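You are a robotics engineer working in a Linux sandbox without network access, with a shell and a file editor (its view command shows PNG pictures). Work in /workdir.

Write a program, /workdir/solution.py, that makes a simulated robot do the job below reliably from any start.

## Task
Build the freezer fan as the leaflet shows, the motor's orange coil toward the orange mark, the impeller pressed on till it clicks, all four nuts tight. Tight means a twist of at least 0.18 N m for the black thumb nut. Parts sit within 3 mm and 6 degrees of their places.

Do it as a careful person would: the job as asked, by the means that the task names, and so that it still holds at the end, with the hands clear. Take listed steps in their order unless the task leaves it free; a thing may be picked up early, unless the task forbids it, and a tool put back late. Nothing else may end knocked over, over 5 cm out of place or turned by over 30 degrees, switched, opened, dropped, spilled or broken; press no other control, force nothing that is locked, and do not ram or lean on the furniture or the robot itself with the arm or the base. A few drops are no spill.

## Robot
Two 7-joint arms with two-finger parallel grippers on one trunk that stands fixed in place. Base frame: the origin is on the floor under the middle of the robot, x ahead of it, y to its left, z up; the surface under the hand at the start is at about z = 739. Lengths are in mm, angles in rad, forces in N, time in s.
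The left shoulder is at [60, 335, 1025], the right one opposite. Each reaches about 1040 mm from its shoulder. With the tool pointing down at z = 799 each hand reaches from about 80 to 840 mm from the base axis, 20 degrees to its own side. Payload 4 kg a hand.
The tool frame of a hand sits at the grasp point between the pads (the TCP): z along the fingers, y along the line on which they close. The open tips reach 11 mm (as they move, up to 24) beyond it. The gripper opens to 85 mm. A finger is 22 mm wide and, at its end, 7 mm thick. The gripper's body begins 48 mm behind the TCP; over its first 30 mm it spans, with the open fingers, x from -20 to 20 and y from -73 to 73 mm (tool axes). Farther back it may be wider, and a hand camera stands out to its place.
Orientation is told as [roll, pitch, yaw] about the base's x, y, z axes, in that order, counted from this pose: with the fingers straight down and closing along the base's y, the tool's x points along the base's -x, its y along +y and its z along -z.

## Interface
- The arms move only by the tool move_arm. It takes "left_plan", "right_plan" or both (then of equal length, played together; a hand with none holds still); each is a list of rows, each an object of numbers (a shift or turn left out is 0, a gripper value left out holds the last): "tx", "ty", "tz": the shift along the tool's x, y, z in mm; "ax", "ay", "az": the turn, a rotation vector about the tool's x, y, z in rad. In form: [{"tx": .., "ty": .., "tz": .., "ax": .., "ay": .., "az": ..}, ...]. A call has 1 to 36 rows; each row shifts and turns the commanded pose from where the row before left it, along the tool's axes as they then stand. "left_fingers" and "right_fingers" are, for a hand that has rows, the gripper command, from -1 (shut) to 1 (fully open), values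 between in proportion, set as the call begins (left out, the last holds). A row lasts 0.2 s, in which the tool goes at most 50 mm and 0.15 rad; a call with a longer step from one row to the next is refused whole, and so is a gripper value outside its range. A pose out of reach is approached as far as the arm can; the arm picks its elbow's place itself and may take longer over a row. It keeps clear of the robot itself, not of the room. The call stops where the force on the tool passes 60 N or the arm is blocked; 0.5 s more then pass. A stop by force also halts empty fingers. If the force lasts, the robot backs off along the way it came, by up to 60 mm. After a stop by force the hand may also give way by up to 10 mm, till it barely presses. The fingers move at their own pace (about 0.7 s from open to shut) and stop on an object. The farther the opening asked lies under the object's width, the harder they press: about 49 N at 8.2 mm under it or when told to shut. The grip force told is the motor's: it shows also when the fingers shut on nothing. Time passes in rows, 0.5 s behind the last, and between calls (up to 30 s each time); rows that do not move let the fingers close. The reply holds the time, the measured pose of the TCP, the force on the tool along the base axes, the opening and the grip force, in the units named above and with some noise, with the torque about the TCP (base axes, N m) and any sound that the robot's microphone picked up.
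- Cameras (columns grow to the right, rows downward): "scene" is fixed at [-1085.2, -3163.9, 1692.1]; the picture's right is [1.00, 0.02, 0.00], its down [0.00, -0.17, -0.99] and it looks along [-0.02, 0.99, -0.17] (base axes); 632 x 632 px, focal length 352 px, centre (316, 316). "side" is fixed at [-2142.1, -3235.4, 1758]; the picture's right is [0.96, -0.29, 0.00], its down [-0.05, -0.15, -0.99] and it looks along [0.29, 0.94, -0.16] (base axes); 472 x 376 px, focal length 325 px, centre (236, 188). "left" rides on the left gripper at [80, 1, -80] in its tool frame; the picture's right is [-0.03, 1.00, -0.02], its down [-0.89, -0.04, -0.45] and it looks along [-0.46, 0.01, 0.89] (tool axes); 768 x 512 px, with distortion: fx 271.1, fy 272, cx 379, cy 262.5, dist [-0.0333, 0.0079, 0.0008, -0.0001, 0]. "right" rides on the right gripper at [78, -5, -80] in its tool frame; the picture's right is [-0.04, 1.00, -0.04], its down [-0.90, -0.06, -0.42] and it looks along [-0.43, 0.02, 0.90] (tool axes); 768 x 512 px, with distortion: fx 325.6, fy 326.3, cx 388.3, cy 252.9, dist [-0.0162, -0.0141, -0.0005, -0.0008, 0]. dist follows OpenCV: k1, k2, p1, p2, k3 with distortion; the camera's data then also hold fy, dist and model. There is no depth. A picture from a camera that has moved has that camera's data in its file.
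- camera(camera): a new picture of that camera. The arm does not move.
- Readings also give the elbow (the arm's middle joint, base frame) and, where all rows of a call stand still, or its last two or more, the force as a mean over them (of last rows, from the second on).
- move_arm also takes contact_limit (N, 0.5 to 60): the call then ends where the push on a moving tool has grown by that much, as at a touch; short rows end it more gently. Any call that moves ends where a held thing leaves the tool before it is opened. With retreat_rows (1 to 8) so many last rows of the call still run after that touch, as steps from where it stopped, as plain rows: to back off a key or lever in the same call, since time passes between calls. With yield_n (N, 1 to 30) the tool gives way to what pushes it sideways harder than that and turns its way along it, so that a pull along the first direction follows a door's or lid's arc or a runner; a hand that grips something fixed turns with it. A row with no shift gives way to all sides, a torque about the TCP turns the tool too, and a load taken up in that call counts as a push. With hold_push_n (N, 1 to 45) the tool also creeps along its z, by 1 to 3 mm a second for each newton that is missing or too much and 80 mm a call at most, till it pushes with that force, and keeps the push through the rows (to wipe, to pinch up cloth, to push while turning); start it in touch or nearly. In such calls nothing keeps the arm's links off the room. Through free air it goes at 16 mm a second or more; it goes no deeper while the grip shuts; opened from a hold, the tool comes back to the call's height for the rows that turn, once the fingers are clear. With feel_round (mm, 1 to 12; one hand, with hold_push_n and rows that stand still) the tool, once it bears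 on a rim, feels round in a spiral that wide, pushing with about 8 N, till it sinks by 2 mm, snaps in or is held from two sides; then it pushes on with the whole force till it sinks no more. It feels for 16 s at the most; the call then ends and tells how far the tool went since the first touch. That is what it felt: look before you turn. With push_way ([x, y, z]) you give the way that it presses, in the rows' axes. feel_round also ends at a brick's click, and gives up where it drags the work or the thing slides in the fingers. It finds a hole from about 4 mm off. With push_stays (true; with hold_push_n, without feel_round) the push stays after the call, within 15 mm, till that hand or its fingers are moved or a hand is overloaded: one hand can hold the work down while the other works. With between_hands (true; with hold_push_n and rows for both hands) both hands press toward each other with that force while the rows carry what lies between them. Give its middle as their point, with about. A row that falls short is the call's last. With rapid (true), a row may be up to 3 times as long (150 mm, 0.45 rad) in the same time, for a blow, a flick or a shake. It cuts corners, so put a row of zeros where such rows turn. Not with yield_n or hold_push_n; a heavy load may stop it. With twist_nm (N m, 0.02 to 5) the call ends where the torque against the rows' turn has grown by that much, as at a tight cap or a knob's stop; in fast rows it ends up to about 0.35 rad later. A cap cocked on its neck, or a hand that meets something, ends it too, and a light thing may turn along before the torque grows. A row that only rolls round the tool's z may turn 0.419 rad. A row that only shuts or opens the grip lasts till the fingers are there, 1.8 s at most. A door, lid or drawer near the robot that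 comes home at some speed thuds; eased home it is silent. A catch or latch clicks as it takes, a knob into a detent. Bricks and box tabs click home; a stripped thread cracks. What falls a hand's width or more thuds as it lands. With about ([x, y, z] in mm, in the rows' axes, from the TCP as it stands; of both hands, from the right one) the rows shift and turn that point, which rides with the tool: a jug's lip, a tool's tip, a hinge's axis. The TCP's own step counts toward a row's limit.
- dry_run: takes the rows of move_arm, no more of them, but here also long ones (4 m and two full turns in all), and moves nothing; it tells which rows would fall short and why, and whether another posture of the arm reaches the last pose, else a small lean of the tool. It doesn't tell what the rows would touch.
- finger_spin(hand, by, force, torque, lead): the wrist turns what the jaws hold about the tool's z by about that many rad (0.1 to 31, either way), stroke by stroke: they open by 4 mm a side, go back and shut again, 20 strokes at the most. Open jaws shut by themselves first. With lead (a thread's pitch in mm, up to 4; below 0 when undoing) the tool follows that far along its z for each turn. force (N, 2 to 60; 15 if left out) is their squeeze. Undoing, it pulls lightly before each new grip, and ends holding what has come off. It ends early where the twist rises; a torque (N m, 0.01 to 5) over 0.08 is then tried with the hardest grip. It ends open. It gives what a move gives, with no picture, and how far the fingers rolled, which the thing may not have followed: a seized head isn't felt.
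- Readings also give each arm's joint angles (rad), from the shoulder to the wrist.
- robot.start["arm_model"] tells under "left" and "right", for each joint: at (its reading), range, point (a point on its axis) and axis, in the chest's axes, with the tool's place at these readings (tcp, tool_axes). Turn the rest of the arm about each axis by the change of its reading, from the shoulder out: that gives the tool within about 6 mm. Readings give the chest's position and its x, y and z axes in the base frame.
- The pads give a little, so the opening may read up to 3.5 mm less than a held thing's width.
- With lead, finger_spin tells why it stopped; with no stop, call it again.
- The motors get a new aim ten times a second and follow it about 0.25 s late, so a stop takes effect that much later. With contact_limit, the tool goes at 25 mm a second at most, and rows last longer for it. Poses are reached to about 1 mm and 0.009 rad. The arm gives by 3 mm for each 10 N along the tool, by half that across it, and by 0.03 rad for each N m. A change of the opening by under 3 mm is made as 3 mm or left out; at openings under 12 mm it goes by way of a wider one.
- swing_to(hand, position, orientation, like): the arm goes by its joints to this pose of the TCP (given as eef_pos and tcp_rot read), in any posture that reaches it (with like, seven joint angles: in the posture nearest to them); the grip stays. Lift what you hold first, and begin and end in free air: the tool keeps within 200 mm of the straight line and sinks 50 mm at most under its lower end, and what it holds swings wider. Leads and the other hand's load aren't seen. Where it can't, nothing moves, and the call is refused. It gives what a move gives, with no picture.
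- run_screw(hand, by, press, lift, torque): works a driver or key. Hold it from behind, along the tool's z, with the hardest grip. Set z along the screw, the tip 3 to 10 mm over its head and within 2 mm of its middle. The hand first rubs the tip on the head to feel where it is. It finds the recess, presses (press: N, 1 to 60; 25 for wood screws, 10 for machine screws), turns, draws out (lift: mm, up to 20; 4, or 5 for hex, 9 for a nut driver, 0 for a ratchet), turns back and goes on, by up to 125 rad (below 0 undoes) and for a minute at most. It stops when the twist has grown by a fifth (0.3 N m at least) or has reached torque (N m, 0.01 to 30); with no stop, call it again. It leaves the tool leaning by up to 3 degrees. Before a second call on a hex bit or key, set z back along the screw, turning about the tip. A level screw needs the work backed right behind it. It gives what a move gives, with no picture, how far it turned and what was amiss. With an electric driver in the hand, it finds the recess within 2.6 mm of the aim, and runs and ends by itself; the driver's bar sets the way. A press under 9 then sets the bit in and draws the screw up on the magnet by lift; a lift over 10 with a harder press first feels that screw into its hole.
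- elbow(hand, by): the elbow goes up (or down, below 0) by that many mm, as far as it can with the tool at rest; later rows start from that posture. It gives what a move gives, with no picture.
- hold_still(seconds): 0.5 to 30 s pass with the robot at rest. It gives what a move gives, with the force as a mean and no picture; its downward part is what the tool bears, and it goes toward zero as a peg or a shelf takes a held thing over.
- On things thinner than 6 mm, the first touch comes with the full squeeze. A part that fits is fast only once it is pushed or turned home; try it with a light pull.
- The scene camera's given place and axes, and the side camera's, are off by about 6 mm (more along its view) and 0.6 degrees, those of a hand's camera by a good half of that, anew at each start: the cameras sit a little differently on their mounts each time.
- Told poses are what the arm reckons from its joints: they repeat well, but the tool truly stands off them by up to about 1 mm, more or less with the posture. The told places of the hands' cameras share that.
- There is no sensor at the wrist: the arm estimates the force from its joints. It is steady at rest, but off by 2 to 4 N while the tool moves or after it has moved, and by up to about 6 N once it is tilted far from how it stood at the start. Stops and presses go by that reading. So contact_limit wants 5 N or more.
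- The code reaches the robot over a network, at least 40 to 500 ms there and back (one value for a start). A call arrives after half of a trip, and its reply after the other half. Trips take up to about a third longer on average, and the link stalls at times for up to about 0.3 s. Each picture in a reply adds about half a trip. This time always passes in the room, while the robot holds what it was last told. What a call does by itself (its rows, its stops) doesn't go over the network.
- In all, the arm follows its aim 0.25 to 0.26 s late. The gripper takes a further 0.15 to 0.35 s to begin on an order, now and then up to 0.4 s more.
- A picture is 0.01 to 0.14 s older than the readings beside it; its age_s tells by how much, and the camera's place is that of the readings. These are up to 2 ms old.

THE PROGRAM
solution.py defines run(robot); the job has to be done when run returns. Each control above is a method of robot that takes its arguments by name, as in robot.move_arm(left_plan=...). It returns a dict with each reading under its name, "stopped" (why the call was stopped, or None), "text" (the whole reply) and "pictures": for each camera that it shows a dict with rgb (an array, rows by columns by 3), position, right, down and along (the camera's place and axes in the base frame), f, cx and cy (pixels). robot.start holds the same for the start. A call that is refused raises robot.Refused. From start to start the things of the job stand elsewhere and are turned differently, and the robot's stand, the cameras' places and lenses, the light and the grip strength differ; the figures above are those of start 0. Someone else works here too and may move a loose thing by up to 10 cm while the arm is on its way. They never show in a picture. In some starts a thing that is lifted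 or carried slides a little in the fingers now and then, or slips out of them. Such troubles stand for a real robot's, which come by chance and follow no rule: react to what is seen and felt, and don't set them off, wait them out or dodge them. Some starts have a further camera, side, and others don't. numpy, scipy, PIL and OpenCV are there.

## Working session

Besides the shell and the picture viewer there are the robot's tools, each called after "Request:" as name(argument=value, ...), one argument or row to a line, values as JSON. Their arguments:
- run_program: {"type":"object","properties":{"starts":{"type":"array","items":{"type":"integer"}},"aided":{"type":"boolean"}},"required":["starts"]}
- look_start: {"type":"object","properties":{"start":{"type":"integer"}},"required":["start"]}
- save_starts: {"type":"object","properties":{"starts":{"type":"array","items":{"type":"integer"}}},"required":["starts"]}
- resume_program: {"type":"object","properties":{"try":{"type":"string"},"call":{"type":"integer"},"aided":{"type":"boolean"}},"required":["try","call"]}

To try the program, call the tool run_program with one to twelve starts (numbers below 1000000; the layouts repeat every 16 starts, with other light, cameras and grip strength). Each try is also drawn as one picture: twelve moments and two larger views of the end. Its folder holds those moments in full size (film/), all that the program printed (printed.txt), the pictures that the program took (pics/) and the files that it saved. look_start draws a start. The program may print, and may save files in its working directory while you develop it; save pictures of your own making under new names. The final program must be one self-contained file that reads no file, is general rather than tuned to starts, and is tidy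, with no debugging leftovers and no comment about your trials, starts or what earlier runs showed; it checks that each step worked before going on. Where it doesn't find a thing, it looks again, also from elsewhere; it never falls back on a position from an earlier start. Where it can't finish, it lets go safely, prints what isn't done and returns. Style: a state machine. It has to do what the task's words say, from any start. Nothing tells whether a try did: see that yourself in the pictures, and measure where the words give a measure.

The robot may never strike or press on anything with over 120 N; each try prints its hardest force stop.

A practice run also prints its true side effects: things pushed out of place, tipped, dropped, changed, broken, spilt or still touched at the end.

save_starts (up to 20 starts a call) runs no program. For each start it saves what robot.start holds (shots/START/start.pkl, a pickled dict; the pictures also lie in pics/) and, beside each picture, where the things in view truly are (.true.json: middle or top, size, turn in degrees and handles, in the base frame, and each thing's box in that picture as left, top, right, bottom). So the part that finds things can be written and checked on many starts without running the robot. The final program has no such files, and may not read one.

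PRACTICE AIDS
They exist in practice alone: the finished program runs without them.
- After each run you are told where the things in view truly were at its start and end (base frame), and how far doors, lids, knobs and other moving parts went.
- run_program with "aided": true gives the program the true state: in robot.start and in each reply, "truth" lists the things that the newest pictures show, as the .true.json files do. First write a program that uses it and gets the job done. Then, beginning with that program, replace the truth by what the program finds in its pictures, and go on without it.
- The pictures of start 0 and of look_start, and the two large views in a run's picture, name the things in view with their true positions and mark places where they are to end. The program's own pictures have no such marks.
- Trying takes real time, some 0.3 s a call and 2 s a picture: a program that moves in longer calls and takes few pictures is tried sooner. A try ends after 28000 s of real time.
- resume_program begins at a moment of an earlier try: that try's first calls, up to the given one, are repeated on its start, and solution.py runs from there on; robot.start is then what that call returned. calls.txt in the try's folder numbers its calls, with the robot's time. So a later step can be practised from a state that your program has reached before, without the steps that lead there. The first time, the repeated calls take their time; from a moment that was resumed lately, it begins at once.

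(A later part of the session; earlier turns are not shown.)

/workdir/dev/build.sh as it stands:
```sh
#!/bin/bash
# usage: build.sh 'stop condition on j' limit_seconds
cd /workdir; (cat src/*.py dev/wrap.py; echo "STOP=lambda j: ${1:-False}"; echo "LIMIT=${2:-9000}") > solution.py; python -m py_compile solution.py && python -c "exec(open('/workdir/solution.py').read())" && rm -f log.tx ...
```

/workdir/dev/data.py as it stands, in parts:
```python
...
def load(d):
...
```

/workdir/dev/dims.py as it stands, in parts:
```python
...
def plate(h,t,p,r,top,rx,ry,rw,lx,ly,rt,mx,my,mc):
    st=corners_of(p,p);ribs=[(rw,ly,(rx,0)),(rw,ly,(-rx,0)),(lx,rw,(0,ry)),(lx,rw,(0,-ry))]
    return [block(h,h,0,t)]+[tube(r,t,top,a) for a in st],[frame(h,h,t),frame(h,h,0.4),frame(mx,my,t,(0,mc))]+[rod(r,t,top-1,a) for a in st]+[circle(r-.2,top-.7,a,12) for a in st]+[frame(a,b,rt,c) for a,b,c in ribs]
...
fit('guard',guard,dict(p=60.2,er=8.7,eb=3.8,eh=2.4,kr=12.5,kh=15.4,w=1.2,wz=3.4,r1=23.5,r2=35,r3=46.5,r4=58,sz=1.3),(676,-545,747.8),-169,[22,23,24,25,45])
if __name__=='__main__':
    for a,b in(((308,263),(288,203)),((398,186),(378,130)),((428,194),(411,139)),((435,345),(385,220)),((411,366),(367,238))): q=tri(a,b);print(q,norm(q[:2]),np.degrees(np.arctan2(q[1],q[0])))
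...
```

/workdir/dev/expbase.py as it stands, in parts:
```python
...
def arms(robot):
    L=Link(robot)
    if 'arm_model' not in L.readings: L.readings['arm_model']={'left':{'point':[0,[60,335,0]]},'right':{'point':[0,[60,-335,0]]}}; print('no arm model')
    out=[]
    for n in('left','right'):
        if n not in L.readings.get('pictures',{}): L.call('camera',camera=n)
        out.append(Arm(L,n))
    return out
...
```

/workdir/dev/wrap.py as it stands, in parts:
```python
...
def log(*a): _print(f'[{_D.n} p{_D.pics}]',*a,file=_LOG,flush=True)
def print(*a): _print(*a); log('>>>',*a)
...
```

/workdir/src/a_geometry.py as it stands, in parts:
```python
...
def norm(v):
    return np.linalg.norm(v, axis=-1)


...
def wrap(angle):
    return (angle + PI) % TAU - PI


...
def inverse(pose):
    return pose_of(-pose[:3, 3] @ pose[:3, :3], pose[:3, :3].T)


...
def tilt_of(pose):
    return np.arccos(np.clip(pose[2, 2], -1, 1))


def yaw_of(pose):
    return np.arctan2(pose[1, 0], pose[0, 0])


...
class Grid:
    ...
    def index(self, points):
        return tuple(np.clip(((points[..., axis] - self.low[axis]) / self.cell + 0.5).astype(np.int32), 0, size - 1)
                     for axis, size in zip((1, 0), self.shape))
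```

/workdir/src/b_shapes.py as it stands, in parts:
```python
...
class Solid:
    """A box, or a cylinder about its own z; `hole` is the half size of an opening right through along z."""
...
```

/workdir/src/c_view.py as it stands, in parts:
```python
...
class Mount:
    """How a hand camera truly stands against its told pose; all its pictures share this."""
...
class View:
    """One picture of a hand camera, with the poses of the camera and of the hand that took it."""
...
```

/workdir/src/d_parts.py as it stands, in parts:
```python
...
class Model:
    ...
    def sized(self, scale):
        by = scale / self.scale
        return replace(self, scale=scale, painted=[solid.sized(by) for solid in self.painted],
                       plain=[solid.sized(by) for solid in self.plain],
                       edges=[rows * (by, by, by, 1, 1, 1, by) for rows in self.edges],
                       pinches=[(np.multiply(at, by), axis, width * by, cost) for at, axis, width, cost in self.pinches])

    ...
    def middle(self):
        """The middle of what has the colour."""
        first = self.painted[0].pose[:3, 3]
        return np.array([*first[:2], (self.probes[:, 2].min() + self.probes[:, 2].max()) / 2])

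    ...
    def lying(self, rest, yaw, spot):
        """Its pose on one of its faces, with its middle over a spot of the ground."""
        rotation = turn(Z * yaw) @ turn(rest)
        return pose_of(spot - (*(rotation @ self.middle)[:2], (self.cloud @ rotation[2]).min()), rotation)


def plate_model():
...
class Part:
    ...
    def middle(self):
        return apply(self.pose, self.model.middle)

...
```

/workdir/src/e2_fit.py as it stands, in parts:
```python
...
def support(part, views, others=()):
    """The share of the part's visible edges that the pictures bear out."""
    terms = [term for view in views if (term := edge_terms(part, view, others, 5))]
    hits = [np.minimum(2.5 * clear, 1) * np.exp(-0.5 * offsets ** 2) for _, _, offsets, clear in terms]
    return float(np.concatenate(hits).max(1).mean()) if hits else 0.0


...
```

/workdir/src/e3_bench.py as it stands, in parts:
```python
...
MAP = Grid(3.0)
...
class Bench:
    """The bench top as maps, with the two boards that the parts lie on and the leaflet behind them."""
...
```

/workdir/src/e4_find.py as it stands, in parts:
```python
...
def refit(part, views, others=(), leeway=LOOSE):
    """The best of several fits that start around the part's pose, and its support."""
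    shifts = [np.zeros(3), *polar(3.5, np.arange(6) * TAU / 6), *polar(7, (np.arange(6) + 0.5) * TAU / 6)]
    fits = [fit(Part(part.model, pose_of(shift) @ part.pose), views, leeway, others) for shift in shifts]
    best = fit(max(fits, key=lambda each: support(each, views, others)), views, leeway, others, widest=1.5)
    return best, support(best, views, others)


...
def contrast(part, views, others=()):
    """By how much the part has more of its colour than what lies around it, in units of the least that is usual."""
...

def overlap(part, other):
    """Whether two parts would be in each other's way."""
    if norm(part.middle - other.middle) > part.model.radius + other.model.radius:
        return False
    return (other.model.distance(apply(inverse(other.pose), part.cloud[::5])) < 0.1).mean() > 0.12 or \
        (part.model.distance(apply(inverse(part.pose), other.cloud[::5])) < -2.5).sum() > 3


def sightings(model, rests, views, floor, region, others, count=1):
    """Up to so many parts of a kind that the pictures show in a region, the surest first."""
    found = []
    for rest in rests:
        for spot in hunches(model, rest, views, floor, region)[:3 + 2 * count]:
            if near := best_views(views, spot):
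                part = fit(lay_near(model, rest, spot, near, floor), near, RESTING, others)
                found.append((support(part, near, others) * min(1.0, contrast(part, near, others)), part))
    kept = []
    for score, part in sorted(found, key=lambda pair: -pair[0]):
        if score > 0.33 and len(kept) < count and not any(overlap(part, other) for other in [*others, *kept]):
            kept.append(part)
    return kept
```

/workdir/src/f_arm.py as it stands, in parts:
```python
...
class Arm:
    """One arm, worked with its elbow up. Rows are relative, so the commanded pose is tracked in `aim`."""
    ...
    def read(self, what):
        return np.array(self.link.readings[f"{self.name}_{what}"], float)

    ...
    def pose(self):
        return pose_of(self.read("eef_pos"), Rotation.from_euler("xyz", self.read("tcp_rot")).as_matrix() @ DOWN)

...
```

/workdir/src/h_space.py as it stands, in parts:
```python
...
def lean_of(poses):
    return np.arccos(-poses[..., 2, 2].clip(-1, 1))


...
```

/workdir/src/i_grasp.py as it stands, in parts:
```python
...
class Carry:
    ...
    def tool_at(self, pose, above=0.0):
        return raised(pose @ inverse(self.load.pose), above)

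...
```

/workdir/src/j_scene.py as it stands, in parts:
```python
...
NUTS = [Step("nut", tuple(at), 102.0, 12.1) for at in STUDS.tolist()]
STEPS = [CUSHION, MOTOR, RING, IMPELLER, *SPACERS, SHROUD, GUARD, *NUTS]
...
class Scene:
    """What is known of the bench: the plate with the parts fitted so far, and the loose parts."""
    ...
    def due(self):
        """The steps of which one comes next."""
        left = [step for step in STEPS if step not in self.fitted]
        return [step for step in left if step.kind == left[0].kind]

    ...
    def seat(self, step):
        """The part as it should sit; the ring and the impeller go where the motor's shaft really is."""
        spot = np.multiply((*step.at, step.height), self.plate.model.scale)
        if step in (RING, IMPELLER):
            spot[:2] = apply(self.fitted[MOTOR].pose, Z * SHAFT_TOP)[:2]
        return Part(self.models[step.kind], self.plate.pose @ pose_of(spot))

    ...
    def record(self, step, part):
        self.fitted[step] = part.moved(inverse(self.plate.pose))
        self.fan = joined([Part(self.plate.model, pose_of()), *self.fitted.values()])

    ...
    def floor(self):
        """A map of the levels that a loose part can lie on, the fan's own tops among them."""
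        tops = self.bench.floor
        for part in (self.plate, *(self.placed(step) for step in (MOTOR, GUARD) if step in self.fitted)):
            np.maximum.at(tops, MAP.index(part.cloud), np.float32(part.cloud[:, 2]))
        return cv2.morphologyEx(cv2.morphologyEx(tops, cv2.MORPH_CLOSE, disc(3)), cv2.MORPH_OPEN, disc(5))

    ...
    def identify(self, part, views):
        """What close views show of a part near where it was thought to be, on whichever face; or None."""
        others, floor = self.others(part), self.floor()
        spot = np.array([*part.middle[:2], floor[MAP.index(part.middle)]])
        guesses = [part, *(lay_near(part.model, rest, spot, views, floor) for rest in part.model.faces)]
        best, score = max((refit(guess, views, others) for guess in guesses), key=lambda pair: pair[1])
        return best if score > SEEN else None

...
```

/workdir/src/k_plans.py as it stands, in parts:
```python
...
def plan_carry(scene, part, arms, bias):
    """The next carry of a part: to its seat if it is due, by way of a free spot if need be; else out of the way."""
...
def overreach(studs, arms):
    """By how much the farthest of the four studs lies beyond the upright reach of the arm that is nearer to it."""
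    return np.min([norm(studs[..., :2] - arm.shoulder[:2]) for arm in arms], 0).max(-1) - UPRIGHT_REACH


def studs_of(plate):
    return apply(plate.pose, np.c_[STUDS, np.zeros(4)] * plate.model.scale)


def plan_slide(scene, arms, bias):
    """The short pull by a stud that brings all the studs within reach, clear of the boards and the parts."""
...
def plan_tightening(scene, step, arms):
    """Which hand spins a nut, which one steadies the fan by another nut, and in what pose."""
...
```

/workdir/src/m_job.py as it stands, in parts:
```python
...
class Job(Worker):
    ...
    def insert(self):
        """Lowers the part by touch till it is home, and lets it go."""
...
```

```bash
cd /workdir && for s in 160 166; do grep -v "^\[[0-9]* p[0-9]*\]     " runs/014_start$s/log.txt | grep -v " move_a " | cut -c1-200; done; grep -c . runs/014_start160/log.txt; tail -30 runs/014_start160/log.txt | grep move_a | cut -c1-200; df -h /workdir | tail -1; du -sh runs
```

```text
[0 p0] == survey  sim 0.0 real 0 cpu 0 mem 107
[1 p0]    3.5 l swing_ {'position': [300.0, 335.0, 1060.0], 'orientation': [0.0, 0.0, 1.57], 'like': [0.0, 0.0, 0.0, 1.8, 0.0, 1.3, 1.57]} [299.5, 334.7, 1059.8] [0.0, -0.002, 1.572] F [1.2, -0.7, 0.4
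[3 p0]    10.4 r swing_ {'position': [400.0, -335.0, 1060.0], 'orientation': [0.0, 0.0, -1.57], 'like': [0.0, 0.0, 0.0, 1.8, 0.0, 1.3, 1.57]} [400.4, -334.9, 1059.9] [0.002, -0.004, -1.571] F [0.3, 1.
[30 p12]  map_bench: level 739.6 front 417.0 boards 174591 leaflet [ 877.91 -116.35  878.26] [227.44 160.9    2.  ] room (np.float64(437.0), np.float64(440.0)) (2.6s)
[67 p30]  map_bench: level 738.5 front 417.0 boards 177750 leaflet [ 876.97 -112.9   877.26] [226.85 160.47   2.  ] room (np.float64(437.0), np.float64(440.0)) (6.3s)
[79 p35]    136.1 r swing_ {'position': [290.0, -315.0, 1060.0], 'orientation': [0.0, 0.0, -3.05], 'like': [-0.04, -0.18, -0.07, 1.97, -0.02, 1.35, 0.05]} [290.1, -314.7, 1059.5] [0.002, 0.003, -3.054
[89 p40]  take_stock: 
      cushion [500.5  59.  760.6] y-99.8 t176.9 TRUTH d=[-0.3 -0.7 -1.1] y-100.0 t0
      shroud [700.4  54.5 748.8] y4.3 t0.3 TRUTH d=[-0.7 -1.4  0.6] y-176.0 t0
      guard [ 675.3 -545.7  748.7] y11.2 t0.2 TRUTH d=[-0.7 -0.7  0.4] y-169.0 t0
      impeller [ 493.7 -359.2  748.2] y15.1 t0.3 TRUTH d=[-1.9 -0.4  0. ] y-63.0 t0
      motor [508.3 155.7 748. ] y-67.8 t0.2 TRUTH d=[-0.2 -0.2  0.4] y-67.0 t0
      drip ring [ 689.1 -402.1  748.1] y1.2 t0.8 TRUTH d=[-0.9 -0.1 -0. ] y125.0 t0
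      nut [ 484.2 -443.7  748.4] y-3.2 t1.1 TRUTH d=[-0.9  0.2  0.6] y-25.0 t0
      nut [ 365.7 -476.5  748.9] y0.1 t0.2 TRUTH d=[-0.4 -0.5  1.1] y-97.0 t0
      nut [501.8 249.2 748.3] y-0.4 t1.2 TRUTH d=[-0.1 -1.   0.5] y-61.0 t0
      nut [ 651.4 -361.7  748.3] y-0.9 t1.5 TRUTH d=[-0.8 -0.8  0.5] y131.0 t0
      spacer [579.4 130.6 748.2] y9.9 t0.4 TRUTH d=[-0.7 -0.5  0.3] y-92.0 t0
      spacer [745.6 207.9 748.5] y4.6 t0.5 TRUTH d=[-0.6 -1.1  0.7] y178.0 t0
      spacer [564.  234.1 748.2] y16.5 t0.4 TRUTH d=[-0.2 -0.8  0.3] y-42.0 t0
      spacer [580.1 162.2 747.8] y9.3 t0.2 TRUTH d=[-0.9 -0.7  0. ] y97.0 t0 (32.3s)
[89 p40] >>> base plate and 14 parts found
[89 p40] == choose  sim 154.5 real 147 cpu 49 mem 798
[89 p40] == retire  sim 154.5 real 147 cpu 49 mem 798
[90 p40] == report  sim 188.6 real 162 cpu 49 mem 798
[90 p40] >>> Not done: cushion not fitted, motor not fitted, drip ring not fitted, impeller not fitted, spacer not fitted, spacer not fitted, spacer not fitted, spacer not fitted, shroud not fitted, g
[0 p0] == survey  sim 0.0 real 0 cpu 0 mem 107
[1 p0]    4.2 l swing_ {'position': [300.0, 335.0, 1060.0], 'orientation': [0.0, 0.0, 1.57], 'like': [0.0, 0.0, 0.0, 1.8, 0.0, 1.3, 1.57]} [299.9, 334.6, 1060.1] [0.004, -0.004, 1.571] F [-0.2, 0.7, -
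[3 p0]    10.8 r swing_ {'position': [400.0, -335.0, 1060.0], 'orientation': [0.0, 0.0, -1.57], 'like': [0.0, 0.0, 0.0, 1.8, 0.0, 1.3, 1.57]} [399.8, -335.5, 1060.1] [-0.002, 0.0, -1.571] F [1.2, -0.4
[30 p12]  map_bench: level 741.4 front 408.0 boards 176355 leaflet [1015.71   38.86  880.99] [225.98 159.83   2.  ] room (np.float64(428.0), np.float64(526.0)) (2.6s)
[50 p21]    85.9 l swing_ {'position': [290.0, 315.0, 1060.0], 'orientation': [0.0, 0.0, 3.06], 'like': [-0.18, -0.18, -0.19, 1.97, -0.04, 1.35, 0.08]} [289.4, 314.9, 1060.3] [-0.002, -0.002, 3.06] F 
[68 p30]  map_bench: level 739.8 front 408.0 boards 177129 leaflet [1010.98   37.13  874.68] [221.92 156.82   2.  ] room (np.float64(428.0), np.float64(526.0)) (6.1s)
[80 p35]    143.4 r swing_ {'position': [290.0, -315.0, 1060.0], 'orientation': [0.0, 0.0, -3.05], 'like': [-0.04, -0.18, -0.08, 1.98, -0.02, 1.35, 0.06]} [289.7, -315.2, 1060.1] [0.003, 0.005, -3.058
[90 p40]  take_stock: 
      cushion [501.2 202.9 769.1] y-83.8 t178.3 TRUTH d=[ 0.4 -1.1  0.6] y-84.0 t0
      shroud [635.1 264.6 757.4] y75.1 t0.2 TRUTH d=[ 0.1 -0.3  1.3] y165.0 t0
      guard [ 708.9 -200.2  756.9] y8.6 t0.1 TRUTH d=[-1.1 -0.2  1.2] y9.0 t0
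      impeller [ 560.4 -207.5  756.4] y33.4 t0.3 TRUTH d=[-0.2 -0.8  0.6] y100.0 t0
      motor [496.6 282.3 756.9] y62.3 t0.7 TRUTH d=[ 0.  -0.4  0.8] y63.0 t0
      drip ring [551.3 361.7 756.8] y-1.5 t1.0 TRUTH d=[ 0.3 -0.3  1.5] y25.0 t0
      nut [ 563.1 -319.1  756.6] y-0.0 t1.4 TRUTH d=[-0.  -0.2  0.5] y-173.0 t0
      nut [ 611.7 -291.2  756.7] y-1.6 t0.7 TRUTH d=[-0.4 -0.2  0.6] y60.0 t0
      nut [ 717.5 -320.9  756.7] y-0.8 t0.8 TRUTH d=[-0.5 -0.8  0.6] y75.0 t0
      nut [ 672.1 -355.1  756.9] y-3.6 t0.9 TRUTH d=[ 0.1 -0.1  0.7] y70.0 t0
      spacer [739.5 339.7 756.8] y8.6 t0.8 TRUTH d=[ 0.3 -1.5  0.8] y164.0 t0
      spacer [688.8 452.1 748.2] y16.9 t0.3 TRUTH d=[-0.3 -1.   1.3] y-147.0 t0
      spacer [604.8 381.5 756.9] y12.0 t0.2 TRUTH d=[-0.2 -0.5  0.9] y-145.0 t0
      spacer [734.7 431.1 756.9] y9.0 t0.8 TRUTH d=[ 0.6 -1.1  0.9] y167.0 t0 (29.1s)
[90 p40] >>> base plate and 14 parts found
[90 p40] == choose  sim 164.2 real 149 cpu 45 mem 742
[90 p40] == retire  sim 164.2 real 149 cpu 45 mem 742
[91 p40] == report  sim 198.2 real 165 cpu 46 mem 742
[91 p40] >>> Not done: cushion not fitted, motor not fitted, drip ring not fitted, impeller not fitted, spacer not fitted, spacer not fitted, spacer not fitted, spacer not fitted, shroud not fitted, g
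73
[74 p33]    122.0 r move_a {'plan': 6, 'fingers': 1.0} [582.4, -162.9, 912.6] [0.162, -0.152, -0.502] F [0.4, -0.5, 0.7] Mz -0.16 w 85.2 0.0  (0.9s)
[76 p34]    129.7 r move_a {'plan': 35, 'fingers': 1.0} [657.4, -173.8, 913.5] [0.216, -0.038, 1.435] F [-0.4, -0.7, 0.5] Mz -0.16 w 85.2 0.1  (3.6s)
[78 p35]    133.8 r move_a {'plan': 17} [289.8, -315.3, 1060.0] [-0.002, -0.004, -3.054] F [-0.6, 0.1, 1.8] Mz -0.13 w 85.2 0.0  (1.9s)
[80 p35]    140.1 l move_a {'plan': 17, 'fingers': 1.0} [602.3, -143.5, 917.4] [0.075, 0.211, -3.108] F [-0.5, -0.4, -0.8] Mz -0.02 w 85.2 0.1  (1.9s)
[82 p36]    145.0 l move_a {'plan': 21, 'fingers': 1.0} [586.3, -152.8, 914.3] [-0.201, -0.087, 0.836] F [0.8, -1.0, 0.5] Mz 0.01 w 85.2 0.2  (2.2s)
[84 p37]    146.8 l move_a {'plan': 6, 'fingers': 1.0} [615.6, -96.1, 906.6] [-0.37, 0.262, 0.579] F [1.0, 0.8, -1.9] Mz -0.23 w 85.2 0.1  (0.8s)
[86 p38]    150.3 l move_a {'plan': 14, 'fingers': 1.0} [598.2, -152.8, 917.1] [-0.168, 0.15, 1.982] F [0.6, -1.3, 0.0] Mz -0.08 w 85.2 0.0  (1.5s)
[88 p39]    154.5 l move_a {'plan': 18, 'fingers': 1.0} [611.1, -119.2, 914.1] [0.211, -0.051, -2.276] F [-1.0, -2.1, -0.6] Mz 0.09 w 85.2 0.1  (2.0s)
[90 p40]    188.6 l move_a {'plan': 17} [290.3, 315.3, 1059.8] [0.002, 0.0, 3.051] F [-0.4, -3.6, 0.6] Mz 0.06 w 85.2 0.2  (14.8s)
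/dev/vda        252G  2.2G   80G   3% /
554M	runs
```

```bash
cd /workdir && rm dev/synth.py && cat > dev/replay.py <<'EOF'
# rebuilds scene, arms and views of a logged run
exec(open('/workdir/dev/data.py').read())
class FakeLink:
    readings={}
class Run:
    def __init__(s,d):
        s.d=d if '/' in d else glob.glob(f'/workdir/runs/{d}')[0]; s.D=D=pickle.load(open(s.d+'/state.pkl','rb'))
        s.bench=Bench.__new__(Bench); vars(s.bench).update(D['bench'] or {})
        if D['bench']: s.bench.leaflet=Solid(**s.bench.leaflet)
        s.arms=[]
        for a in D['arms']:
            arm=Arm.__new__(Arm); vars(arm).update(a); arm.mount=Mount(a['mount']); arm.link=FakeLink(); arm.aim=arm.home; s.arms.append(arm)
        s.files=[f for f in sorted(glob.glob(s.d+'/pics/*.png')) if not os.path.basename(f).startswith('000')]
        s.truth=D['truth']; s.states=D['states']
    def scene(s,b=None):
        b=b or s.states[0][1]
        S=Scene(s.bench,Part(plate_model().sized(b['scale']),b['plate']))
        if hasattr(s,'models'): S.models=s.models
        s.models=S.models
        S.loose=[Part(S.models[k],p) for k,p in b['loose']]
        for k,p in b['fitted'].items(): S.record(STEPS[k],Part(S.models[STEPS[k].kind],b['plate']@p))
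        S.load=b['load'] and Part(S.models[b['load'][0]],b['load'][1])
        return S
    def view(s,n):
        m=s.D['views'][n-1]; own=f'{s.d}/v{n:03d}.png'; f=own if os.path.exists(own) else s.files[n-1]
        c=json.load(open(f"{s.d}/pics/000_{m['hand']}.json")); c['rgb']=np.array(Image.open(f).convert('RGB'))
        v=View(c,s.arms[m['hand']=='right'].mount,m['told'],m['tool'],m['opening']); v.meta=m; v.hand=m['hand']; v.n=n; return v
    def at(s,n): return s.scene(s.D['views'][n-1]['scene'])
def ps(p): return f'{p[:3,3].round(1)} y{np.degrees(yaw_of(p)):.1f} t{np.degrees(tilt_of(p)):.1f}'
def cs(c): return c and f'{c.arm.name[0]} {c.cost:.1f} {"" if c.to_seat else "VIA "}w{c.width:.0f} lean {np.degrees([lean_of(c.tool_at(c.origin)),lean_of(c.tool_at(c.target))]).round()}' or 'NONE'
EOF
cat > dev/t_plan.py <<'EOF'
exec(open('/workdir/dev/replay.py').read())
def whole(S,arms,verbose=True):
    out=[]; bias={a:0. for a in arms}
    o=overreach(studs_of(S.plate),arms)
    if o>0:
        t=time.time(); c=plan_slide(S,arms,bias); out.append(f'slide {o:.0f} {cs(c)}')
        if c:
            new=c.target@inverse(c.origin)@S.plate.pose; out[-1]+=f' by {(new[:2,3]-S.plate.pose[:2,3]).round()} {np.degrees(wrap(yaw_of(new)-yaw_of(S.plate.pose))):.0f} left {overreach(studs_of(Part(S.plate.model,new)),arms):.0f} ({time.time()-t:.0f}s)'; S.plate=Part(S.plate.model,new)
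    while S.due:
        p=next((p for p in S.loose if p.model.name==S.due[0].kind),None); t=time.time()
        c=p and plan_carry(S,p,arms,bias); out.append(f'{S.due[0].kind} {cs(c)} ({time.time()-t:.0f}s)')
        if p: S.loose.remove(p)
        if c and not c.to_seat: S.loose.insert(0,Part(p.model,c.target)); continue
        st=min(S.due,key=lambda st:norm(S.seat(st).pose[:2,3]-c.target[:2,3])) if c else S.due[0]
        S.record(st,S.seat(st))
    for st in NUTS:
        t=time.time()
        try: sp,h,tool=plan_tightening(S,st,arms); out.append(f'tight {sp.name[0]} lean {np.degrees(lean_of(tool)):.0f} d {norm((tool[:3,3]+20*tool[:3,2]-S.seat(st).middle)[:2]):.0f} ({time.time()-t:.0f}s)')
        except Setback as e: out.append('tight NONE')
    return out
if __name__=='__main__':
  for d in sys.argv[1:]:
    R=Run(d); S=R.scene()
    S.loose=[Part(p.model,p.model.lying(np.zeros(3),yaw_of(p.pose),np.array([*p.middle[:2],S.bench.floor[MAP.index(p.middle)]]))) if p.model.name=='cushion' else p for p in S.loose]
    print(d,'scale %.3f'%S.plate.model.scale,'; '.join(whole(S,R.arms)))
EOF
time python dev/t_plan.py 014_start160 014_start166
```

```text
014_start160 scale 0.967 cushion r 0.6 w5 lean [0. 0.] (3s); motor r 0.3 w48 lean [0. 0.] (1s); drip ring r 0.6 w29 lean [1. 0.] (1s); impeller r 0.3 w27 lean [0. 0.] (4s); spacer r 0.5 w19 lean [0. 0.] (1s); spacer l 1.3 w19 lean [16. 15.] (1s); spacer r 1.3 w19 lean [15. 15.] (1s); spacer r 1.3 w19 lean [15. 15.] (0s); shroud r 0.5 w5 lean [0. 0.] (1s); guard r 0.3 w23 lean [0. 0.] (4s); nut r 0.6 w26 lean [1. 0.] (1s); nut r 1.1 w26 lean [0. 0.] (0s); nut l 0.7 w26 lean [1. 0.] (0s); nut r 0.7 w26 lean [2. 0.] (0s); tight r lean 45 d 169 (0s); tight r lean 45 d 170 (0s); tight l lean 45 d 169 (1s); tight r lean 60 d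 120 (1s)
014_start166 scale 0.921 slide 120 l 0.2 VIA w5 lean [0. 0.] by [-136.   32.] 0 left -18 (3s); cushion l 0.6 w5 lean [0. 0.] (3s); motor l 0.2 w46 lean [1. 0.] (1s); drip ring l 0.6 w28 lean [1. 0.] (1s); impeller r 0.3 w26 lean [0. 0.] (4s); spacer l 0.5 w18 lean [1. 0.] (1s); spacer l 0.4 w18 lean [0. 0.] (1s); spacer l 0.5 w18 lean [0. 0.] (1s); spacer l 0.6 w18 lean [1. 0.] (0s); shroud l 0.3 w4 lean [0. 0.] (1s); guard r 0.5 w22 lean [0. 0.] (4s); nut r 0.6 w24 lean [1. 0.] (1s); nut r 0.6 w24 lean [1. 0.] (0s); nut r 0.8 w24 lean [1. 0.] (0s); nut r 1.4 w24 lean [16. 15.] (0s); tight l lean 45 d 161 (1s); tight r lean 60 d 162 (1s); tight r lean 45 d 161 (1s); tight l lean 60 d 161 (1s)
real	0m45.315s
user	0m45.105s
sys	0m0.528s
```

```bash
cd /workdir && python - <<'EOF'
p='src/e4_find.py'; s=open(p).read()
s=s.replace("found.append((support(part, near, others) * min(1.0, contrast(part, near, others)), part))",
"found.append((likelihood(part, near, others) * min(1.0, contrast(part, near, others)), part))")
s=s.replace('''def overlap(part''','''def likelihood(part, views, others):
    """The part's support, less a little if it does not stand the usual way up."""
    return support(part, views, others) - (0.0 if part.upright else 0.06)


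def overlap(part''')
open(p,'w').write(s)
p='src/j_scene.py'; s=open(p).read()
s=s.replace('''        best, score = max((refit(guess, views, others) for guess in guesses), key=lambda pair: pair[1])
''','''        best, score = max((refit(guess, views, others) for guess in guesses), key=lambda pair: likelihood(pair[0], views, others))
''')
open(p,'w').write(s)
EOF
cat > dev/lg.sh <<'EOF'
#!/bin/bash
# short log: lg.sh run [pattern]
grep -v " move_a \| swing_ \|^      \|== choose\|== plan" /workdir/runs/$1/log.txt | grep -E "${2:-.}" | sed -E 's/ +/ /g; s/\[ /[/g; s/ \]/]/g; s/\. /.0 /g' | cut -c1-${3:-170}
EOF
chmod +x dev/lg.sh; dev/build.sh "j.scene and not j.scene.due or j.setbacks>5" 2400; git add src dev/*.py dev/*.sh >/dev/null 2>&1; git commit -qm "first full job" 2>&1 | tail -1
```

```text
built
bash: line 201: git: command not found
```

Request:
run_program(
  starts=[160,161,162,163,164,165,166,175],
  aided=true,
)

```text
start 160: the program did not end by itself; ended at 152 s after 89 calls; force stops 0; side effects: none; picture: runs/015_start160/film.png
truly, at the start (base frame, mm): fan base plate middle [625.0, -153.0, 795.0], turned -139.0 degrees; motor cushion middle [501.0, 60.0, 755.0], turned -100.0 degrees; fan motor middle [501.0, 153.0, 780.0], turned -67.0 degrees; drip ring middle [690.0, -402.0, 753.0], turned 125.0 degrees; fan shroud middle [701.0, 56.0, 766.0], turned -176.0 degrees; fan guard middle [676.0, -545.0, 756.0], turned -169.0 degrees; fan spacer middle [564.0, 235.0, 772.0], turned -42.0 degrees; fan spacer middle [580.0, 131.0, 772.0], turned -92.0 degrees; fan spacer middle [746.0, 209.0, 772.0], turned 178.0 degrees; fan spacer middle [581.0, 163.0, 772.0], turned 97.0 degrees; fan impeller middle [495.0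, -359.0, 762.0], turned -63.0 degrees; black thumb nut middle [485.0, -444.0, 755.0], turned -25.0 degrees; black thumb nut middle [502.0, 250.0, 755.0], turned -61.0 degrees; black thumb nut middle [652.0, -361.0, 755.0], turned 131.0 degrees; black thumb nut middle [366.0, -476.0, 755.0], turned -97.0 degrees; fan motor board middle [627.0, 121.0, 744.0], turned -100.0 degrees
truly, at the end (base frame, mm): fan base plate middle [625.0, -153.0, 795.0], turned -139.0 degrees; motor cushion middle [501.0, 60.0, 755.0], turned -100.0 degrees; fan motor middle [501.0, 153.0, 780.0], turned -67.0 degrees; drip ring middle [690.0, -402.0, 753.0], turned 125.0 degrees; fan shroud middle [701.0, 56.0, 766.0], turned -176.0 degrees; fan guard middle [676.0, -545.0, 756.0], turned -169.0 degrees; fan spacer middle [580.0, 131.0, 772.0], turned -92.0 degrees; fan impeller middle [495.0, -359.0, 762.0], turned -63.0 degrees; black thumb nut middle [485.0, -444.0, 755.0], turned -25.0 degrees; black thumb nut middle [652.0, -361.0, 755.0], turned 131.0 degrees; black thumb nut middle [366.0, -476.0, 755.0], turned -97.0 degrees; fan motor board middle [627.0, 121.0, 744.0], turned -100.0 degrees; fan leaflet middle [898.0, -112.0, 872.0], turned -96.0 degrees; fan guard board middle [550.0, -444.0, 744.0], turned -115.0 degrees
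truly, parts that move: cleaning cupboard first door turns from 0 (shut) to 95 (open) degrees: 0 at the start, 0 to 0 on the way, 0 at the end

start 161: the program ran to its end; ended at 1430 s after 649 calls; force stops 0; side effects: none; picture: runs/015_start161/film.png
truly, at the start (base frame, mm): fan base plate middle [643.0, -44.0, 786.0], turned -117.0 degrees; motor cushion middle [560.0, 314.0, 747.0], turned 125.0 degrees; fan motor middle [436.0, 205.0, 773.0], turned 106.0 degrees; drip ring middle [417.0, 364.0, 745.0], turned 111.0 degrees; fan shroud middle [648.0, 163.0, 758.0], turned 26.0 degrees; fan guard middle [663.0, -275.0, 748.0], turned 172.0 degrees; fan spacer middle [549.0, 160.0, 765.0], turned 37.0 degrees; fan spacer middle [775.0, 145.0, 755.0], turned 153.0 degrees; fan spacer middle [651.0, 269.0, 765.0], turned -134.0 degrees; fan spacer middle [506.0, 124.0, 765.0], turned -159.0 degrees; fan impeller middle [506.0, -239.0, 754.0], turned -154.0 degrees; black thumb nut middle [540.0, -361.0, 748.0], turned -160.0 degrees; black thumb nut middle [476.0, -450.0, 748.0], turned -177.0 degrees; black thumb nut middle [564.0, -424.0, 748.0], turned 65.0 degrees; black thumb nut middle [648.0, -445.0, 748.0], turned 168.0 degrees; fan motor board middle [574.0, 246.0, 736.0], turned -84.0 degrees
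truly, at the end (base frame, mm): fan base plate middle [589.0, -55.0, 786.0], turned -101.0 degrees; motor cushion middle [589.0, -56.0, 744.0], turned 80.0 degrees; fan motor middle [580.0, -55.0, 774.0], turned -100.0 degrees; drip ring middle [588.0, -56.0, 783.0], turned 13.0 degrees; fan shroud middle [589.0, -56.0, 804.0], turned -11.0 degrees; fan guard middle [589.0, -56.0, 830.0], turned 169.0 degrees; fan spacer middle [520.0, -103.0, 762.0], turned -18.0 degrees; fan spacer middle [637.0, -125.0, 762.0], turned 122.0 degrees; fan spacer middle [660.0, -8.0, 762.0], turned -106.0 degrees; fan spacer middle [541.0, 14.0, 762.0], turned -165.0 degrees; fan impeller middle [588.0, -57.0, 803.0], turned -132.0 degrees; black thumb nut middle [659.0, -8.0, 837.0], turned -147.0 degrees; black thumb nut middle [637.0, -126.0, 837.0], turned -164.0 degrees; black thumb nut middle [519.0, -103.0, 837.0], turned 162.0 degrees; black thumb nut middle [541.0, 15.0, 837.0], turned -139.0 degrees; cleaning cupboard first door middle [120.0, 516.0, 945.0], turned to 0.0 degrees (shut 0.0, open 95.0)
truly, parts that move: cleaning cupboard first door turns from 0 (shut) to 95 (open) degrees: 0 at the start, 0 to 0 on the way, 0 at the end
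base plate and 14 parts found
slide: the base plate is still too far off
base plate pulled within reach
cushion fitted
motor fitted
drip ring fitted
impeller fitted
impeller clicked
spacer fitted
spacer fitted
spacer fitted
spacer fitted
shroud fitted
guard fitted
insert: the nut does not go home
nut fitted
insert: the nut does not go home
nut fitted
insert: the nut does not go home
inspect: the nut is not where it was seen
nut fitted
nut fitted
Not done: nut not tight, nut not tight, nut not tight, nut not tight

start 162: the program ran to its end; ended at 1254 s after 614 calls; force stops 0; side effects: none; picture: runs/015_start162/film.png
truly, at the start (base frame, mm): fan base plate middle [687.0, 87.0, 788.0], turned 8.0 degrees; motor cushion middle [482.0, 279.0, 749.0], turned -85.0 degrees; fan motor middle [532.0, 481.0, 774.0], turned -123.0 degrees; drip ring middle [579.0, 410.0, 747.0], turned -33.0 degrees; fan shroud middle [621.0, 263.0, 760.0], turned -27.0 degrees; fan guard middle [683.0, -150.0, 750.0], turned 161.0 degrees; fan spacer middle [586.0, 464.0, 766.0], turned -134.0 degrees; fan spacer middle [479.0, 486.0, 766.0], turned -176.0 degrees; fan spacer middle [718.0, 411.0, 766.0], turned 142.0 degrees; fan spacer middle [685.0, 469.0, 766.0], turned -80.0 degrees; fan impeller middle [541.0, -132.0, 756.0], turned -70.0 degrees; black thumb nut middle [635.0, -275.0, 749.0], turned -35.0 degrees; black thumb nut middle [466.0, -286.0, 749.0], turned 172.0 degrees; black thumb nut middle [468.0, -201.0, 749.0], turned -7.0 degrees; black thumb nut middle [642.0, -340.0, 749.0], turned 6.0 degrees; fan motor board middle [578.0, 369.0, 738.0], turned -85.0 degrees
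truly, at the end (base frame, mm): fan base plate middle [605.0, 96.0, 788.0], turned 30.0 degrees; motor cushion middle [605.0, 95.0, 747.0], turned 30.0 degrees; fan motor middle [610.0, 88.0, 776.0], turned 30.0 degrees; drip ring middle [606.0, 94.0, 785.0], turned -52.0 degrees; fan shroud middle [618.0, 268.0, 760.0], turned -30.0 degrees; fan guard middle [683.0, -150.0, 750.0], turned 161.0 degrees; fan spacer middle [686.0, 74.0, 764.0], turned -179.0 degrees; fan spacer middle [584.0, 14.0, 764.0], turned 56.0 degrees; fan spacer middle [524.0, 117.0, 764.0], turned -133.0 degrees; fan impeller middle [606.0, 95.0, 805.0], turned -51.0 degrees; black thumb nut middle [635.0, -275.0, 749.0], turned -35.0 degrees; black thumb nut middle [466.0, -286.0, 749.0], turned 172.0 degrees; black thumb nut middle [468.0, -201.0, 749.0], turned -7.0 degrees; black thumb nut middle [642.0, -340.0, 749.0], turned 6.0 degrees; cleaning cupboard first door middle [153.0, 662.0, 947.0], turned to 0.0 degrees (shut 0.0, open 95.0); fan motor board middle [579.0, 370.0, 738.0], turned -85.0 degrees
truly, parts that move: cleaning cupboard first door turns from 0 (shut) to 95 (open) degrees: 0 at the start, 0 to 0 on the way, 0 at the end
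base plate and 14 parts found
base plate pulled within reach
cushion fitted
motor fitted
inspect: the drip ring is not where it was seen
drip ring fitted
impeller fitted
impeller clicked
spacer fitted
spacer fitted
spacer fitted
insert: the spacer does not go home
insert: the spacer does not go home
insert: the spacer does not go home
insert: the spacer does not go home
insert: the spacer does not go home
insert: the spacer does not go home
Not done: spacer not fitted, shroud not fitted, guard not fitted, nut not fitted, nut not fitted, nut not fitted, nut not fitted, nut not tight, nut not tight, nut not tight, nut not tight

start 163: the program ran to its end; ended at 1114 s after 471 calls; force stops 0; side effects: none; picture: runs/015_start163/film.png
truly, at the start (base frame, mm): fan base plate middle [655.0, -25.0, 785.0], turned -172.0 degrees; motor cushion middle [468.0, 156.0, 747.0], turned -90.0 degrees; fan motor middle [439.0, 248.0, 772.0], turned -92.0 degrees; drip ring middle [401.0, -397.0, 745.0], turned 46.0 degrees; fan shroud middle [727.0, 295.0, 758.0], turned 117.0 degrees; fan guard middle [623.0, -285.0, 748.0], turned 148.0 degrees; fan spacer middle [523.0, 184.0, 764.0], turned 78.0 degrees; fan spacer middle [437.0, 354.0, 764.0], turned 82.0 degrees; fan spacer middle [517.0, 310.0, 764.0], turned 32.0 degrees; fan spacer middle [699.0, 385.0, 764.0], turned -82.0 degrees; fan impeller middle [502.0, -213.0, 754.0], turned 150.0 degrees; black thumb nut middle [490.0, -288.0, 748.0], turned 20.0 degrees; black thumb nut middle [508.0, 256.0, 748.0], turned -1.0 degrees; black thumb nut middle [483.0, -407.0, 748.0], turned 70.0 degrees; black thumb nut middle [597.0, -447.0, 748.0], turned -54.0 degrees; fan guard board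 middle [570.0, -301.0, 736.0], turned -101.0 degrees
truly, at the end (base frame, mm): fan base plate middle [620.0, -21.0, 785.0], turned -167.0 degrees; motor cushion middle [620.0, -20.0, 745.0], turned 12.0 degrees; fan motor middle [618.0, -12.0, 774.0], turned -168.0 degrees; fan shroud middle [620.0, -21.0, 803.0], turned 103.0 degrees; fan guard middle [620.0, -21.0, 828.0], turned -167.0 degrees; fan spacer middle [690.0, -65.0, 762.0], turned -54.0 degrees; fan spacer middle [550.0, 23.0, 762.0], turned -9.0 degrees; fan spacer middle [664.0, 49.0, 762.0], turned 171.0 degrees; fan impeller middle [619.0, -20.0, 802.0], turned 148.0 degrees; black thumb nut middle [575.0, -90.0, 835.0], turned 38.0 degrees; black thumb nut middle [664.0, 49.0, 835.0], turned 12.0 degrees; black thumb nut middle [550.0, 23.0, 835.0], turned 122.0 degrees; black thumb nut middle [689.0, -65.0, 835.0], turned 0.0 degrees; cleaning cupboard first door middle [176.0, 588.0, 946.0], turned to 0.0 degrees (shut 0.0, open 95.0); fan guard board middle [570.0, -301.0, 736.0], turned -101.0 degrees; fan motor board middle [570.0, 247.0, 736.0], turned -90.0 degrees
truly, parts that move: cleaning cupboard first door turns from 0 (shut) to 95 (open) degrees: 0 at the start, 0 to 0 on the way, 0 at the end
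base plate and 14 parts found
base plate pulled within reach
cushion fitted
motor fitted
drip ring fitted
impeller fitted
impeller clicked
spacer fitted
spacer fitted
spacer fitted
spacer fitted
shroud fitted
guard fitted
nut fitted
nut fitted
nut fitted
nut fitted
Not done: nut not tight, nut not tight, nut not tight, nut not tight

start 164: the program ran to its end; ended at 808 s after 306 calls; force stops 0; side effects: none; picture: runs/015_start164/film.png
truly, at the start (base frame, mm): fan base plate middle [676.0, -96.0, 802.0], turned -100.0 degrees; motor cushion middle [542.0, 124.0, 764.0], turned -91.0 degrees; fan motor middle [579.0, 229.0, 789.0], turned 22.0 degrees; drip ring middle [579.0, 338.0, 762.0], turned 63.0 degrees; fan shroud middle [687.0, 119.0, 775.0], turned -68.0 degrees; fan guard middle [727.0, -280.0, 765.0], turned -116.0 degrees; fan spacer middle [503.0, 264.0, 781.0], turned -14.0 degrees; fan spacer middle [778.0, 254.0, 781.0], turned 122.0 degrees; fan spacer middle [831.0, 136.0, 757.0], turned 88.0 degrees; fan spacer middle [681.0, 271.0, 781.0], turned 129.0 degrees; fan impeller middle [552.0, -289.0, 771.0], turned 58.0 degrees; black thumb nut middle [548.0, -368.0, 764.0], turned -109.0 degrees; black thumb nut middle [509.0, -397.0, 764.0], turned -176.0 degrees; black thumb nut middle [649.0, -437.0, 764.0], turned -78.0 degrees; black thumb nut middle [752.0, -464.0, 764.0], turned 91.0 degrees; cleaning cupboard first door middle [223.0, 509.0, 962.0], turned to 0.0 degrees (shut 0.0, open 95.0)
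truly, at the end (base frame, mm): fan base plate middle [613.0, -72.0, 802.0], turned -74.0 degrees; motor cushion middle [573.0, 122.0, 764.0], turned 8.0 degrees; fan motor middle [579.0, 229.0, 789.0], turned 22.0 degrees; fan shroud middle [688.0, 119.0, 775.0], turned -68.0 degrees; fan guard middle [727.0, -280.0, 765.0], turned -116.0 degrees; fan spacer middle [831.0, 136.0, 757.0], turned 88.0 degrees; fan impeller middle [552.0, -289.0, 771.0], turned 58.0 degrees; black thumb nut middle [548.0, -368.0, 764.0], turned -109.0 degrees; black thumb nut middle [509.0, -397.0, 764.0], turned -176.0 degrees; black thumb nut middle [649.0, -437.0, 764.0], turned -78.0 degrees; black thumb nut middle [752.0, -464.0, 764.0], turned 91.0 degrees; cleaning cupboard first door middle [223.0, 509.0, 962.0], turned to 0.0 degrees (shut 0.0, open 95.0)
truly, parts that move: cleaning cupboard first door turns from 0 (shut) to 95 (open) degrees: 0 at the start, 0 to 0 on the way, 0 at the end
base plate and 14 parts found
slide: the base plate is still too far off
base plate pulled within reach
set_down: the left arm stopped on its way: stopped in row 5 (left hand): the held thing left the tool; the commanded pose is now the measured one
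inspect: the cushion is not where it was seen
inspect: the cushion is not where it was seen
inspect: the left arm stopped on its way: out of reach
recover: the left arm stopped on its way: out of reach
recover: the left arm stopped on its way: out of reach
recover: the left arm stopped on its way: out of reach
Not done: cushion not fitted, motor not fitted, drip ring not fitted, impeller not fitted, spacer not fitted, spacer not fitted, spacer not fitted, spacer not fitted, shroud not fitted, guard not fitted, nut not fitted, nut not fitted, nut not fitted, nut not fitted, impeller not clicked, nut not tight, nut not tight, nut not tight, nut not tight

start 165: the program did not end by itself; ended at 156 s after 90 calls; force stops 0; side effects: none; picture: runs/015_start165/film.png
truly, at the start (base frame, mm): fan base plate middle [577.0, 32.0, 784.0], turned 81.0 degrees; motor cushion middle [401.0, 258.0, 747.0], turned -96.0 degrees; fan motor middle [376.0, 389.0, 771.0], turned -143.0 degrees; drip ring middle [428.0, 425.0, 745.0], turned -101.0 degrees; fan shroud middle [520.0, 273.0, 757.0], turned 64.0 degrees; fan guard middle [608.0, -228.0, 748.0], turned 131.0 degrees; fan spacer middle [571.0, 372.0, 763.0], turned -113.0 degrees; fan spacer middle [646.0, 210.0, 763.0], turned -117.0 degrees; fan spacer middle [671.0, 365.0, 763.0], turned 129.0 degrees; fan spacer middle [473.0, 430.0, 763.0], turned -154.0 degrees; fan impeller middle [464.0, -162.0, 754.0], turned -43.0 degrees; black thumb nut middle [502.0, -258.0, 747.0], turned 52.0 degrees; black thumb nut middle [364.0, -295.0, 747.0], turned -130.0 degrees; black thumb nut middle [610.0, -357.0, 747.0], turned 158.0 degrees; black thumb nut middle [410.0, -240.0, 747.0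], turned -147.0 degrees; fan motor board middle [514.0, 328.0, 735.0], turned -96.0 degrees
truly, at the end (base frame, mm): fan base plate middle [577.0, 32.0, 784.0], turned 81.0 degrees; motor cushion middle [401.0, 258.0, 747.0], turned -96.0 degrees; fan motor middle [376.0, 389.0, 771.0], turned -143.0 degrees; fan shroud middle [520.0, 273.0, 757.0], turned 64.0 degrees; fan guard middle [608.0, -228.0, 748.0], turned 131.0 degrees; fan spacer middle [571.0, 372.0, 763.0], turned -113.0 degrees; fan spacer middle [646.0, 210.0, 763.0], turned -117.0 degrees; fan spacer middle [671.0, 365.0, 763.0], turned 129.0 degrees; fan spacer middle [473.0, 430.0, 763.0], turned -154.0 degrees; fan impeller middle [464.0, -162.0, 754.0], turned -43.0 degrees; black thumb nut middle [502.0, -258.0, 747.0], turned 52.0 degrees; black thumb nut middle [364.0, -295.0, 747.0], turned -130.0 degrees; black thumb nut middle [410.0, -240.0, 747.0], turned -147.0 degrees; fan guard board middle [540.0, -238.0, 735.0], turned -108.0 degrees; fan leaflet middle [871.0, 49.0, 863.0], turned -86.0 degrees; fan motor board middle [514.0, 328.0, 735.0], turned -96.0 degrees
truly, parts that move: cleaning cupboard first door turns from 0 (shut) to 95 (open) degrees: 0 at the start, 0 to 0 on the way, 0 at the end

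start 166: the program ran to its end; ended at 1503 s after 681 calls; force stops 0; side effects: none; picture: runs/015_start166/film.png
truly, at the start (base frame, mm): fan base plate middle [736.0, 11.0, 799.0], turned 61.0 degrees; motor cushion middle [501.0, 204.0, 762.0], turned -84.0 degrees; fan motor middle [503.0, 279.0, 787.0], turned 63.0 degrees; drip ring middle [551.0, 362.0, 760.0], turned 25.0 degrees; fan shroud middle [635.0, 265.0, 773.0], turned 165.0 degrees; fan guard middle [710.0, -200.0, 763.0], turned 9.0 degrees; fan spacer middle [689.0, 453.0, 770.0], turned -147.0 degrees; fan spacer middle [605.0, 382.0, 779.0], turned -145.0 degrees; fan spacer middle [734.0, 432.0, 779.0], turned 167.0 degrees; fan spacer middle [739.0, 341.0, 779.0], turned 164.0 degrees; fan impeller middle [560.0, -207.0, 769.0], turned 100.0 degrees; black thumb nut middle [612.0, -291.0, 763.0], turned 60.0 degrees; black thumb nut middle [563.0, -319.0, 763.0], turned -173.0 degrees; black thumb nut middle [672.0, -355.0, 763.0], turned 70.0 degrees; black thumb nut middle [718.0, -320.0, 763.0], turned 75.0 degrees; cleaning cupboard first door middle [171.0, 552.0, 961.0], turned to 0.0 degrees (shut 0.0, open 95.0)
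truly, at the end (base frame, mm): fan base plate middle [575.0, -151.0, 799.0], turned -163.0 degrees; fan motor middle [574.0, -142.0, 788.0], turned -163.0 degrees; drip ring middle [576.0, -149.0, 797.0], turned 106.0 degrees; fan shroud middle [575.0, -151.0, 817.0], turned -163.0 degrees; fan guard middle [575.0, -151.0, 841.0], turned 107.0 degrees; fan spacer middle [537.0, -222.0, 776.0], turned -105.0 degrees; fan spacer middle [613.0, -79.0, 776.0], turned -102.0 degrees; fan spacer middle [503.0, -112.0, 776.0], turned -107.0 degrees; fan impeller middle [576.0, -150.0, 816.0], turned -123.0 degrees; black thumb nut middle [647.0, -371.0, 763.0], turned 69.0 degrees; black thumb nut middle [537.0, -222.0, 849.0], turned -179.0 degrees; black thumb nut middle [713.0, -428.0, 763.0], turned 77.0 degrees; black thumb nut middle [647.0, -188.0, 850.0], turned 128.0 degrees; cleaning cupboard first door middle [171.0, 552.0, 961.0], turned to -0.0 degrees (shut 0.0, open 95.0); fan motor board middle [603.0, 296.0, 751.0], turned -84.0 degrees
truly, parts that move: cleaning cupboard first door turns from 0 (shut) to 95 (open) degrees: 0 at the start, 0 to 0 on the way, -0 at the end
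base plate and 14 parts found
slide: the base plate is still too far off
slide: the base plate is still too far off
slide: the base plate is still too far off
slide: the base plate is still too far off
cushion fitted
motor fitted
drip ring fitted
impeller fitted
impeller clicked
spacer fitted
spacer fitted
spacer fitted
spacer fitted
shroud fitted
guard fitted
insert: the nut does not go home
insert: the nut does not go home
insert: the nut does not go home
insert: the nut does not go home
recover: the right arm stopped on its way: stopped in row 14 (right hand): the held thing left the tool; the commanded pose is now the measured one
insert: the nut does not go home
Not done: nut not fitted, nut not fitted, nut not fitted, nut not fitted, nut not tight, nut not tight, nut not tight, nut not tight

start 175: the program ran to its end; ended at 1191 s after 546 calls; force stops 0; side effects: none; picture: runs/015_start175/film.png
truly, at the start (base frame, mm): fan base plate middle [584.0, 9.0, 797.0], turned 134.0 degrees; motor cushion middle [434.0, 348.0, 757.0], turned -161.0 degrees; fan motor middle [367.0, 334.0, 783.0], turned -160.0 degrees; drip ring middle [389.0, 430.0, 755.0], turned 22.0 degrees; fan shroud middle [633.0, 261.0, 768.0], turned -176.0 degrees; fan guard middle [620.0, -263.0, 758.0], turned 14.0 degrees; fan spacer middle [437.0, 257.0, 775.0], turned -129.0 degrees; fan spacer middle [472.0, 207.0, 775.0], turned -73.0 degrees; fan spacer middle [529.0, 370.0, 775.0], turned -2.0 degrees; fan spacer middle [445.0, 146.0, 750.0], turned 171.0 degrees; fan impeller middle [456.0, -255.0, 764.0], turned 68.0 degrees; black thumb nut middle [501.0, -425.0, 758.0], turned -113.0 degrees; black thumb nut middle [435.0, -366.0, 758.0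], turned 61.0 degrees; black thumb nut middle [427.0, -394.0, 758.0], turned -62.0 degrees; black thumb nut middle [694.0, -381.0, 758.0], turned -159.0 degrees; fan motor board middle [494.0, 311.0, 745.0], turned -91.0 degrees
truly, at the end (base frame, mm): fan base plate middle [579.0, 1.0, 797.0], turned 136.0 degrees; motor cushion middle [579.0, 2.0, 754.0], turned 136.0 degrees; fan motor middle [585.0, 7.0, 784.0], turned 136.0 degrees; drip ring middle [579.0, 1.0, 794.0], turned -92.0 degrees; fan shroud middle [580.0, 1.0, 815.0], turned -134.0 degrees; fan guard middle [579.0, 1.0, 841.0], turned 47.0 degrees; fan spacer middle [581.0, -85.0, 772.0], turned -112.0 degrees; fan spacer middle [577.0, 87.0, 772.0], turned -56.0 degrees; fan spacer middle [665.0, 3.0, 772.0], turned -25.0 degrees; fan spacer middle [493.0, -1.0, 772.0], turned -143.0 degrees; fan impeller middle [579.0, 1.0, 814.0], turned 167.0 degrees; black thumb nut middle [577.0, 87.0, 849.0], turned -45.0 degrees; cleaning cupboard first door middle [42.0, 562.0, 954.0], turned to 0.0 degrees (shut 0.0, open 95.0); fan motor board middle [494.0, 311.0, 745.0], turned -91.0 degrees; fan guard board middle [546.0, -300.0, 745.0], turned -70.0 degrees
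truly, parts that move: cleaning cupboard first door turns from 0 (shut) to 95 (open) degrees: 0 at the start, 0 to 0 on the way, 0 at the end
base plate and 14 parts found
insert: the cushion does not go home
cushion fitted
motor fitted
drip ring fitted
bring: the right arm stopped on its way: stopped in row 13 (right hand): the held thing left the tool; the commanded pose is now the measured one
impeller fitted
impeller clicked
spacer fitted
spacer fitted
spacer fitted
spacer fitted
shroud fitted
guard fitted
nut fitted
nut fitted
nut fitted
nut fitted
Not done: nut not tight, nut not tight, nut not tight, nut not tight
```

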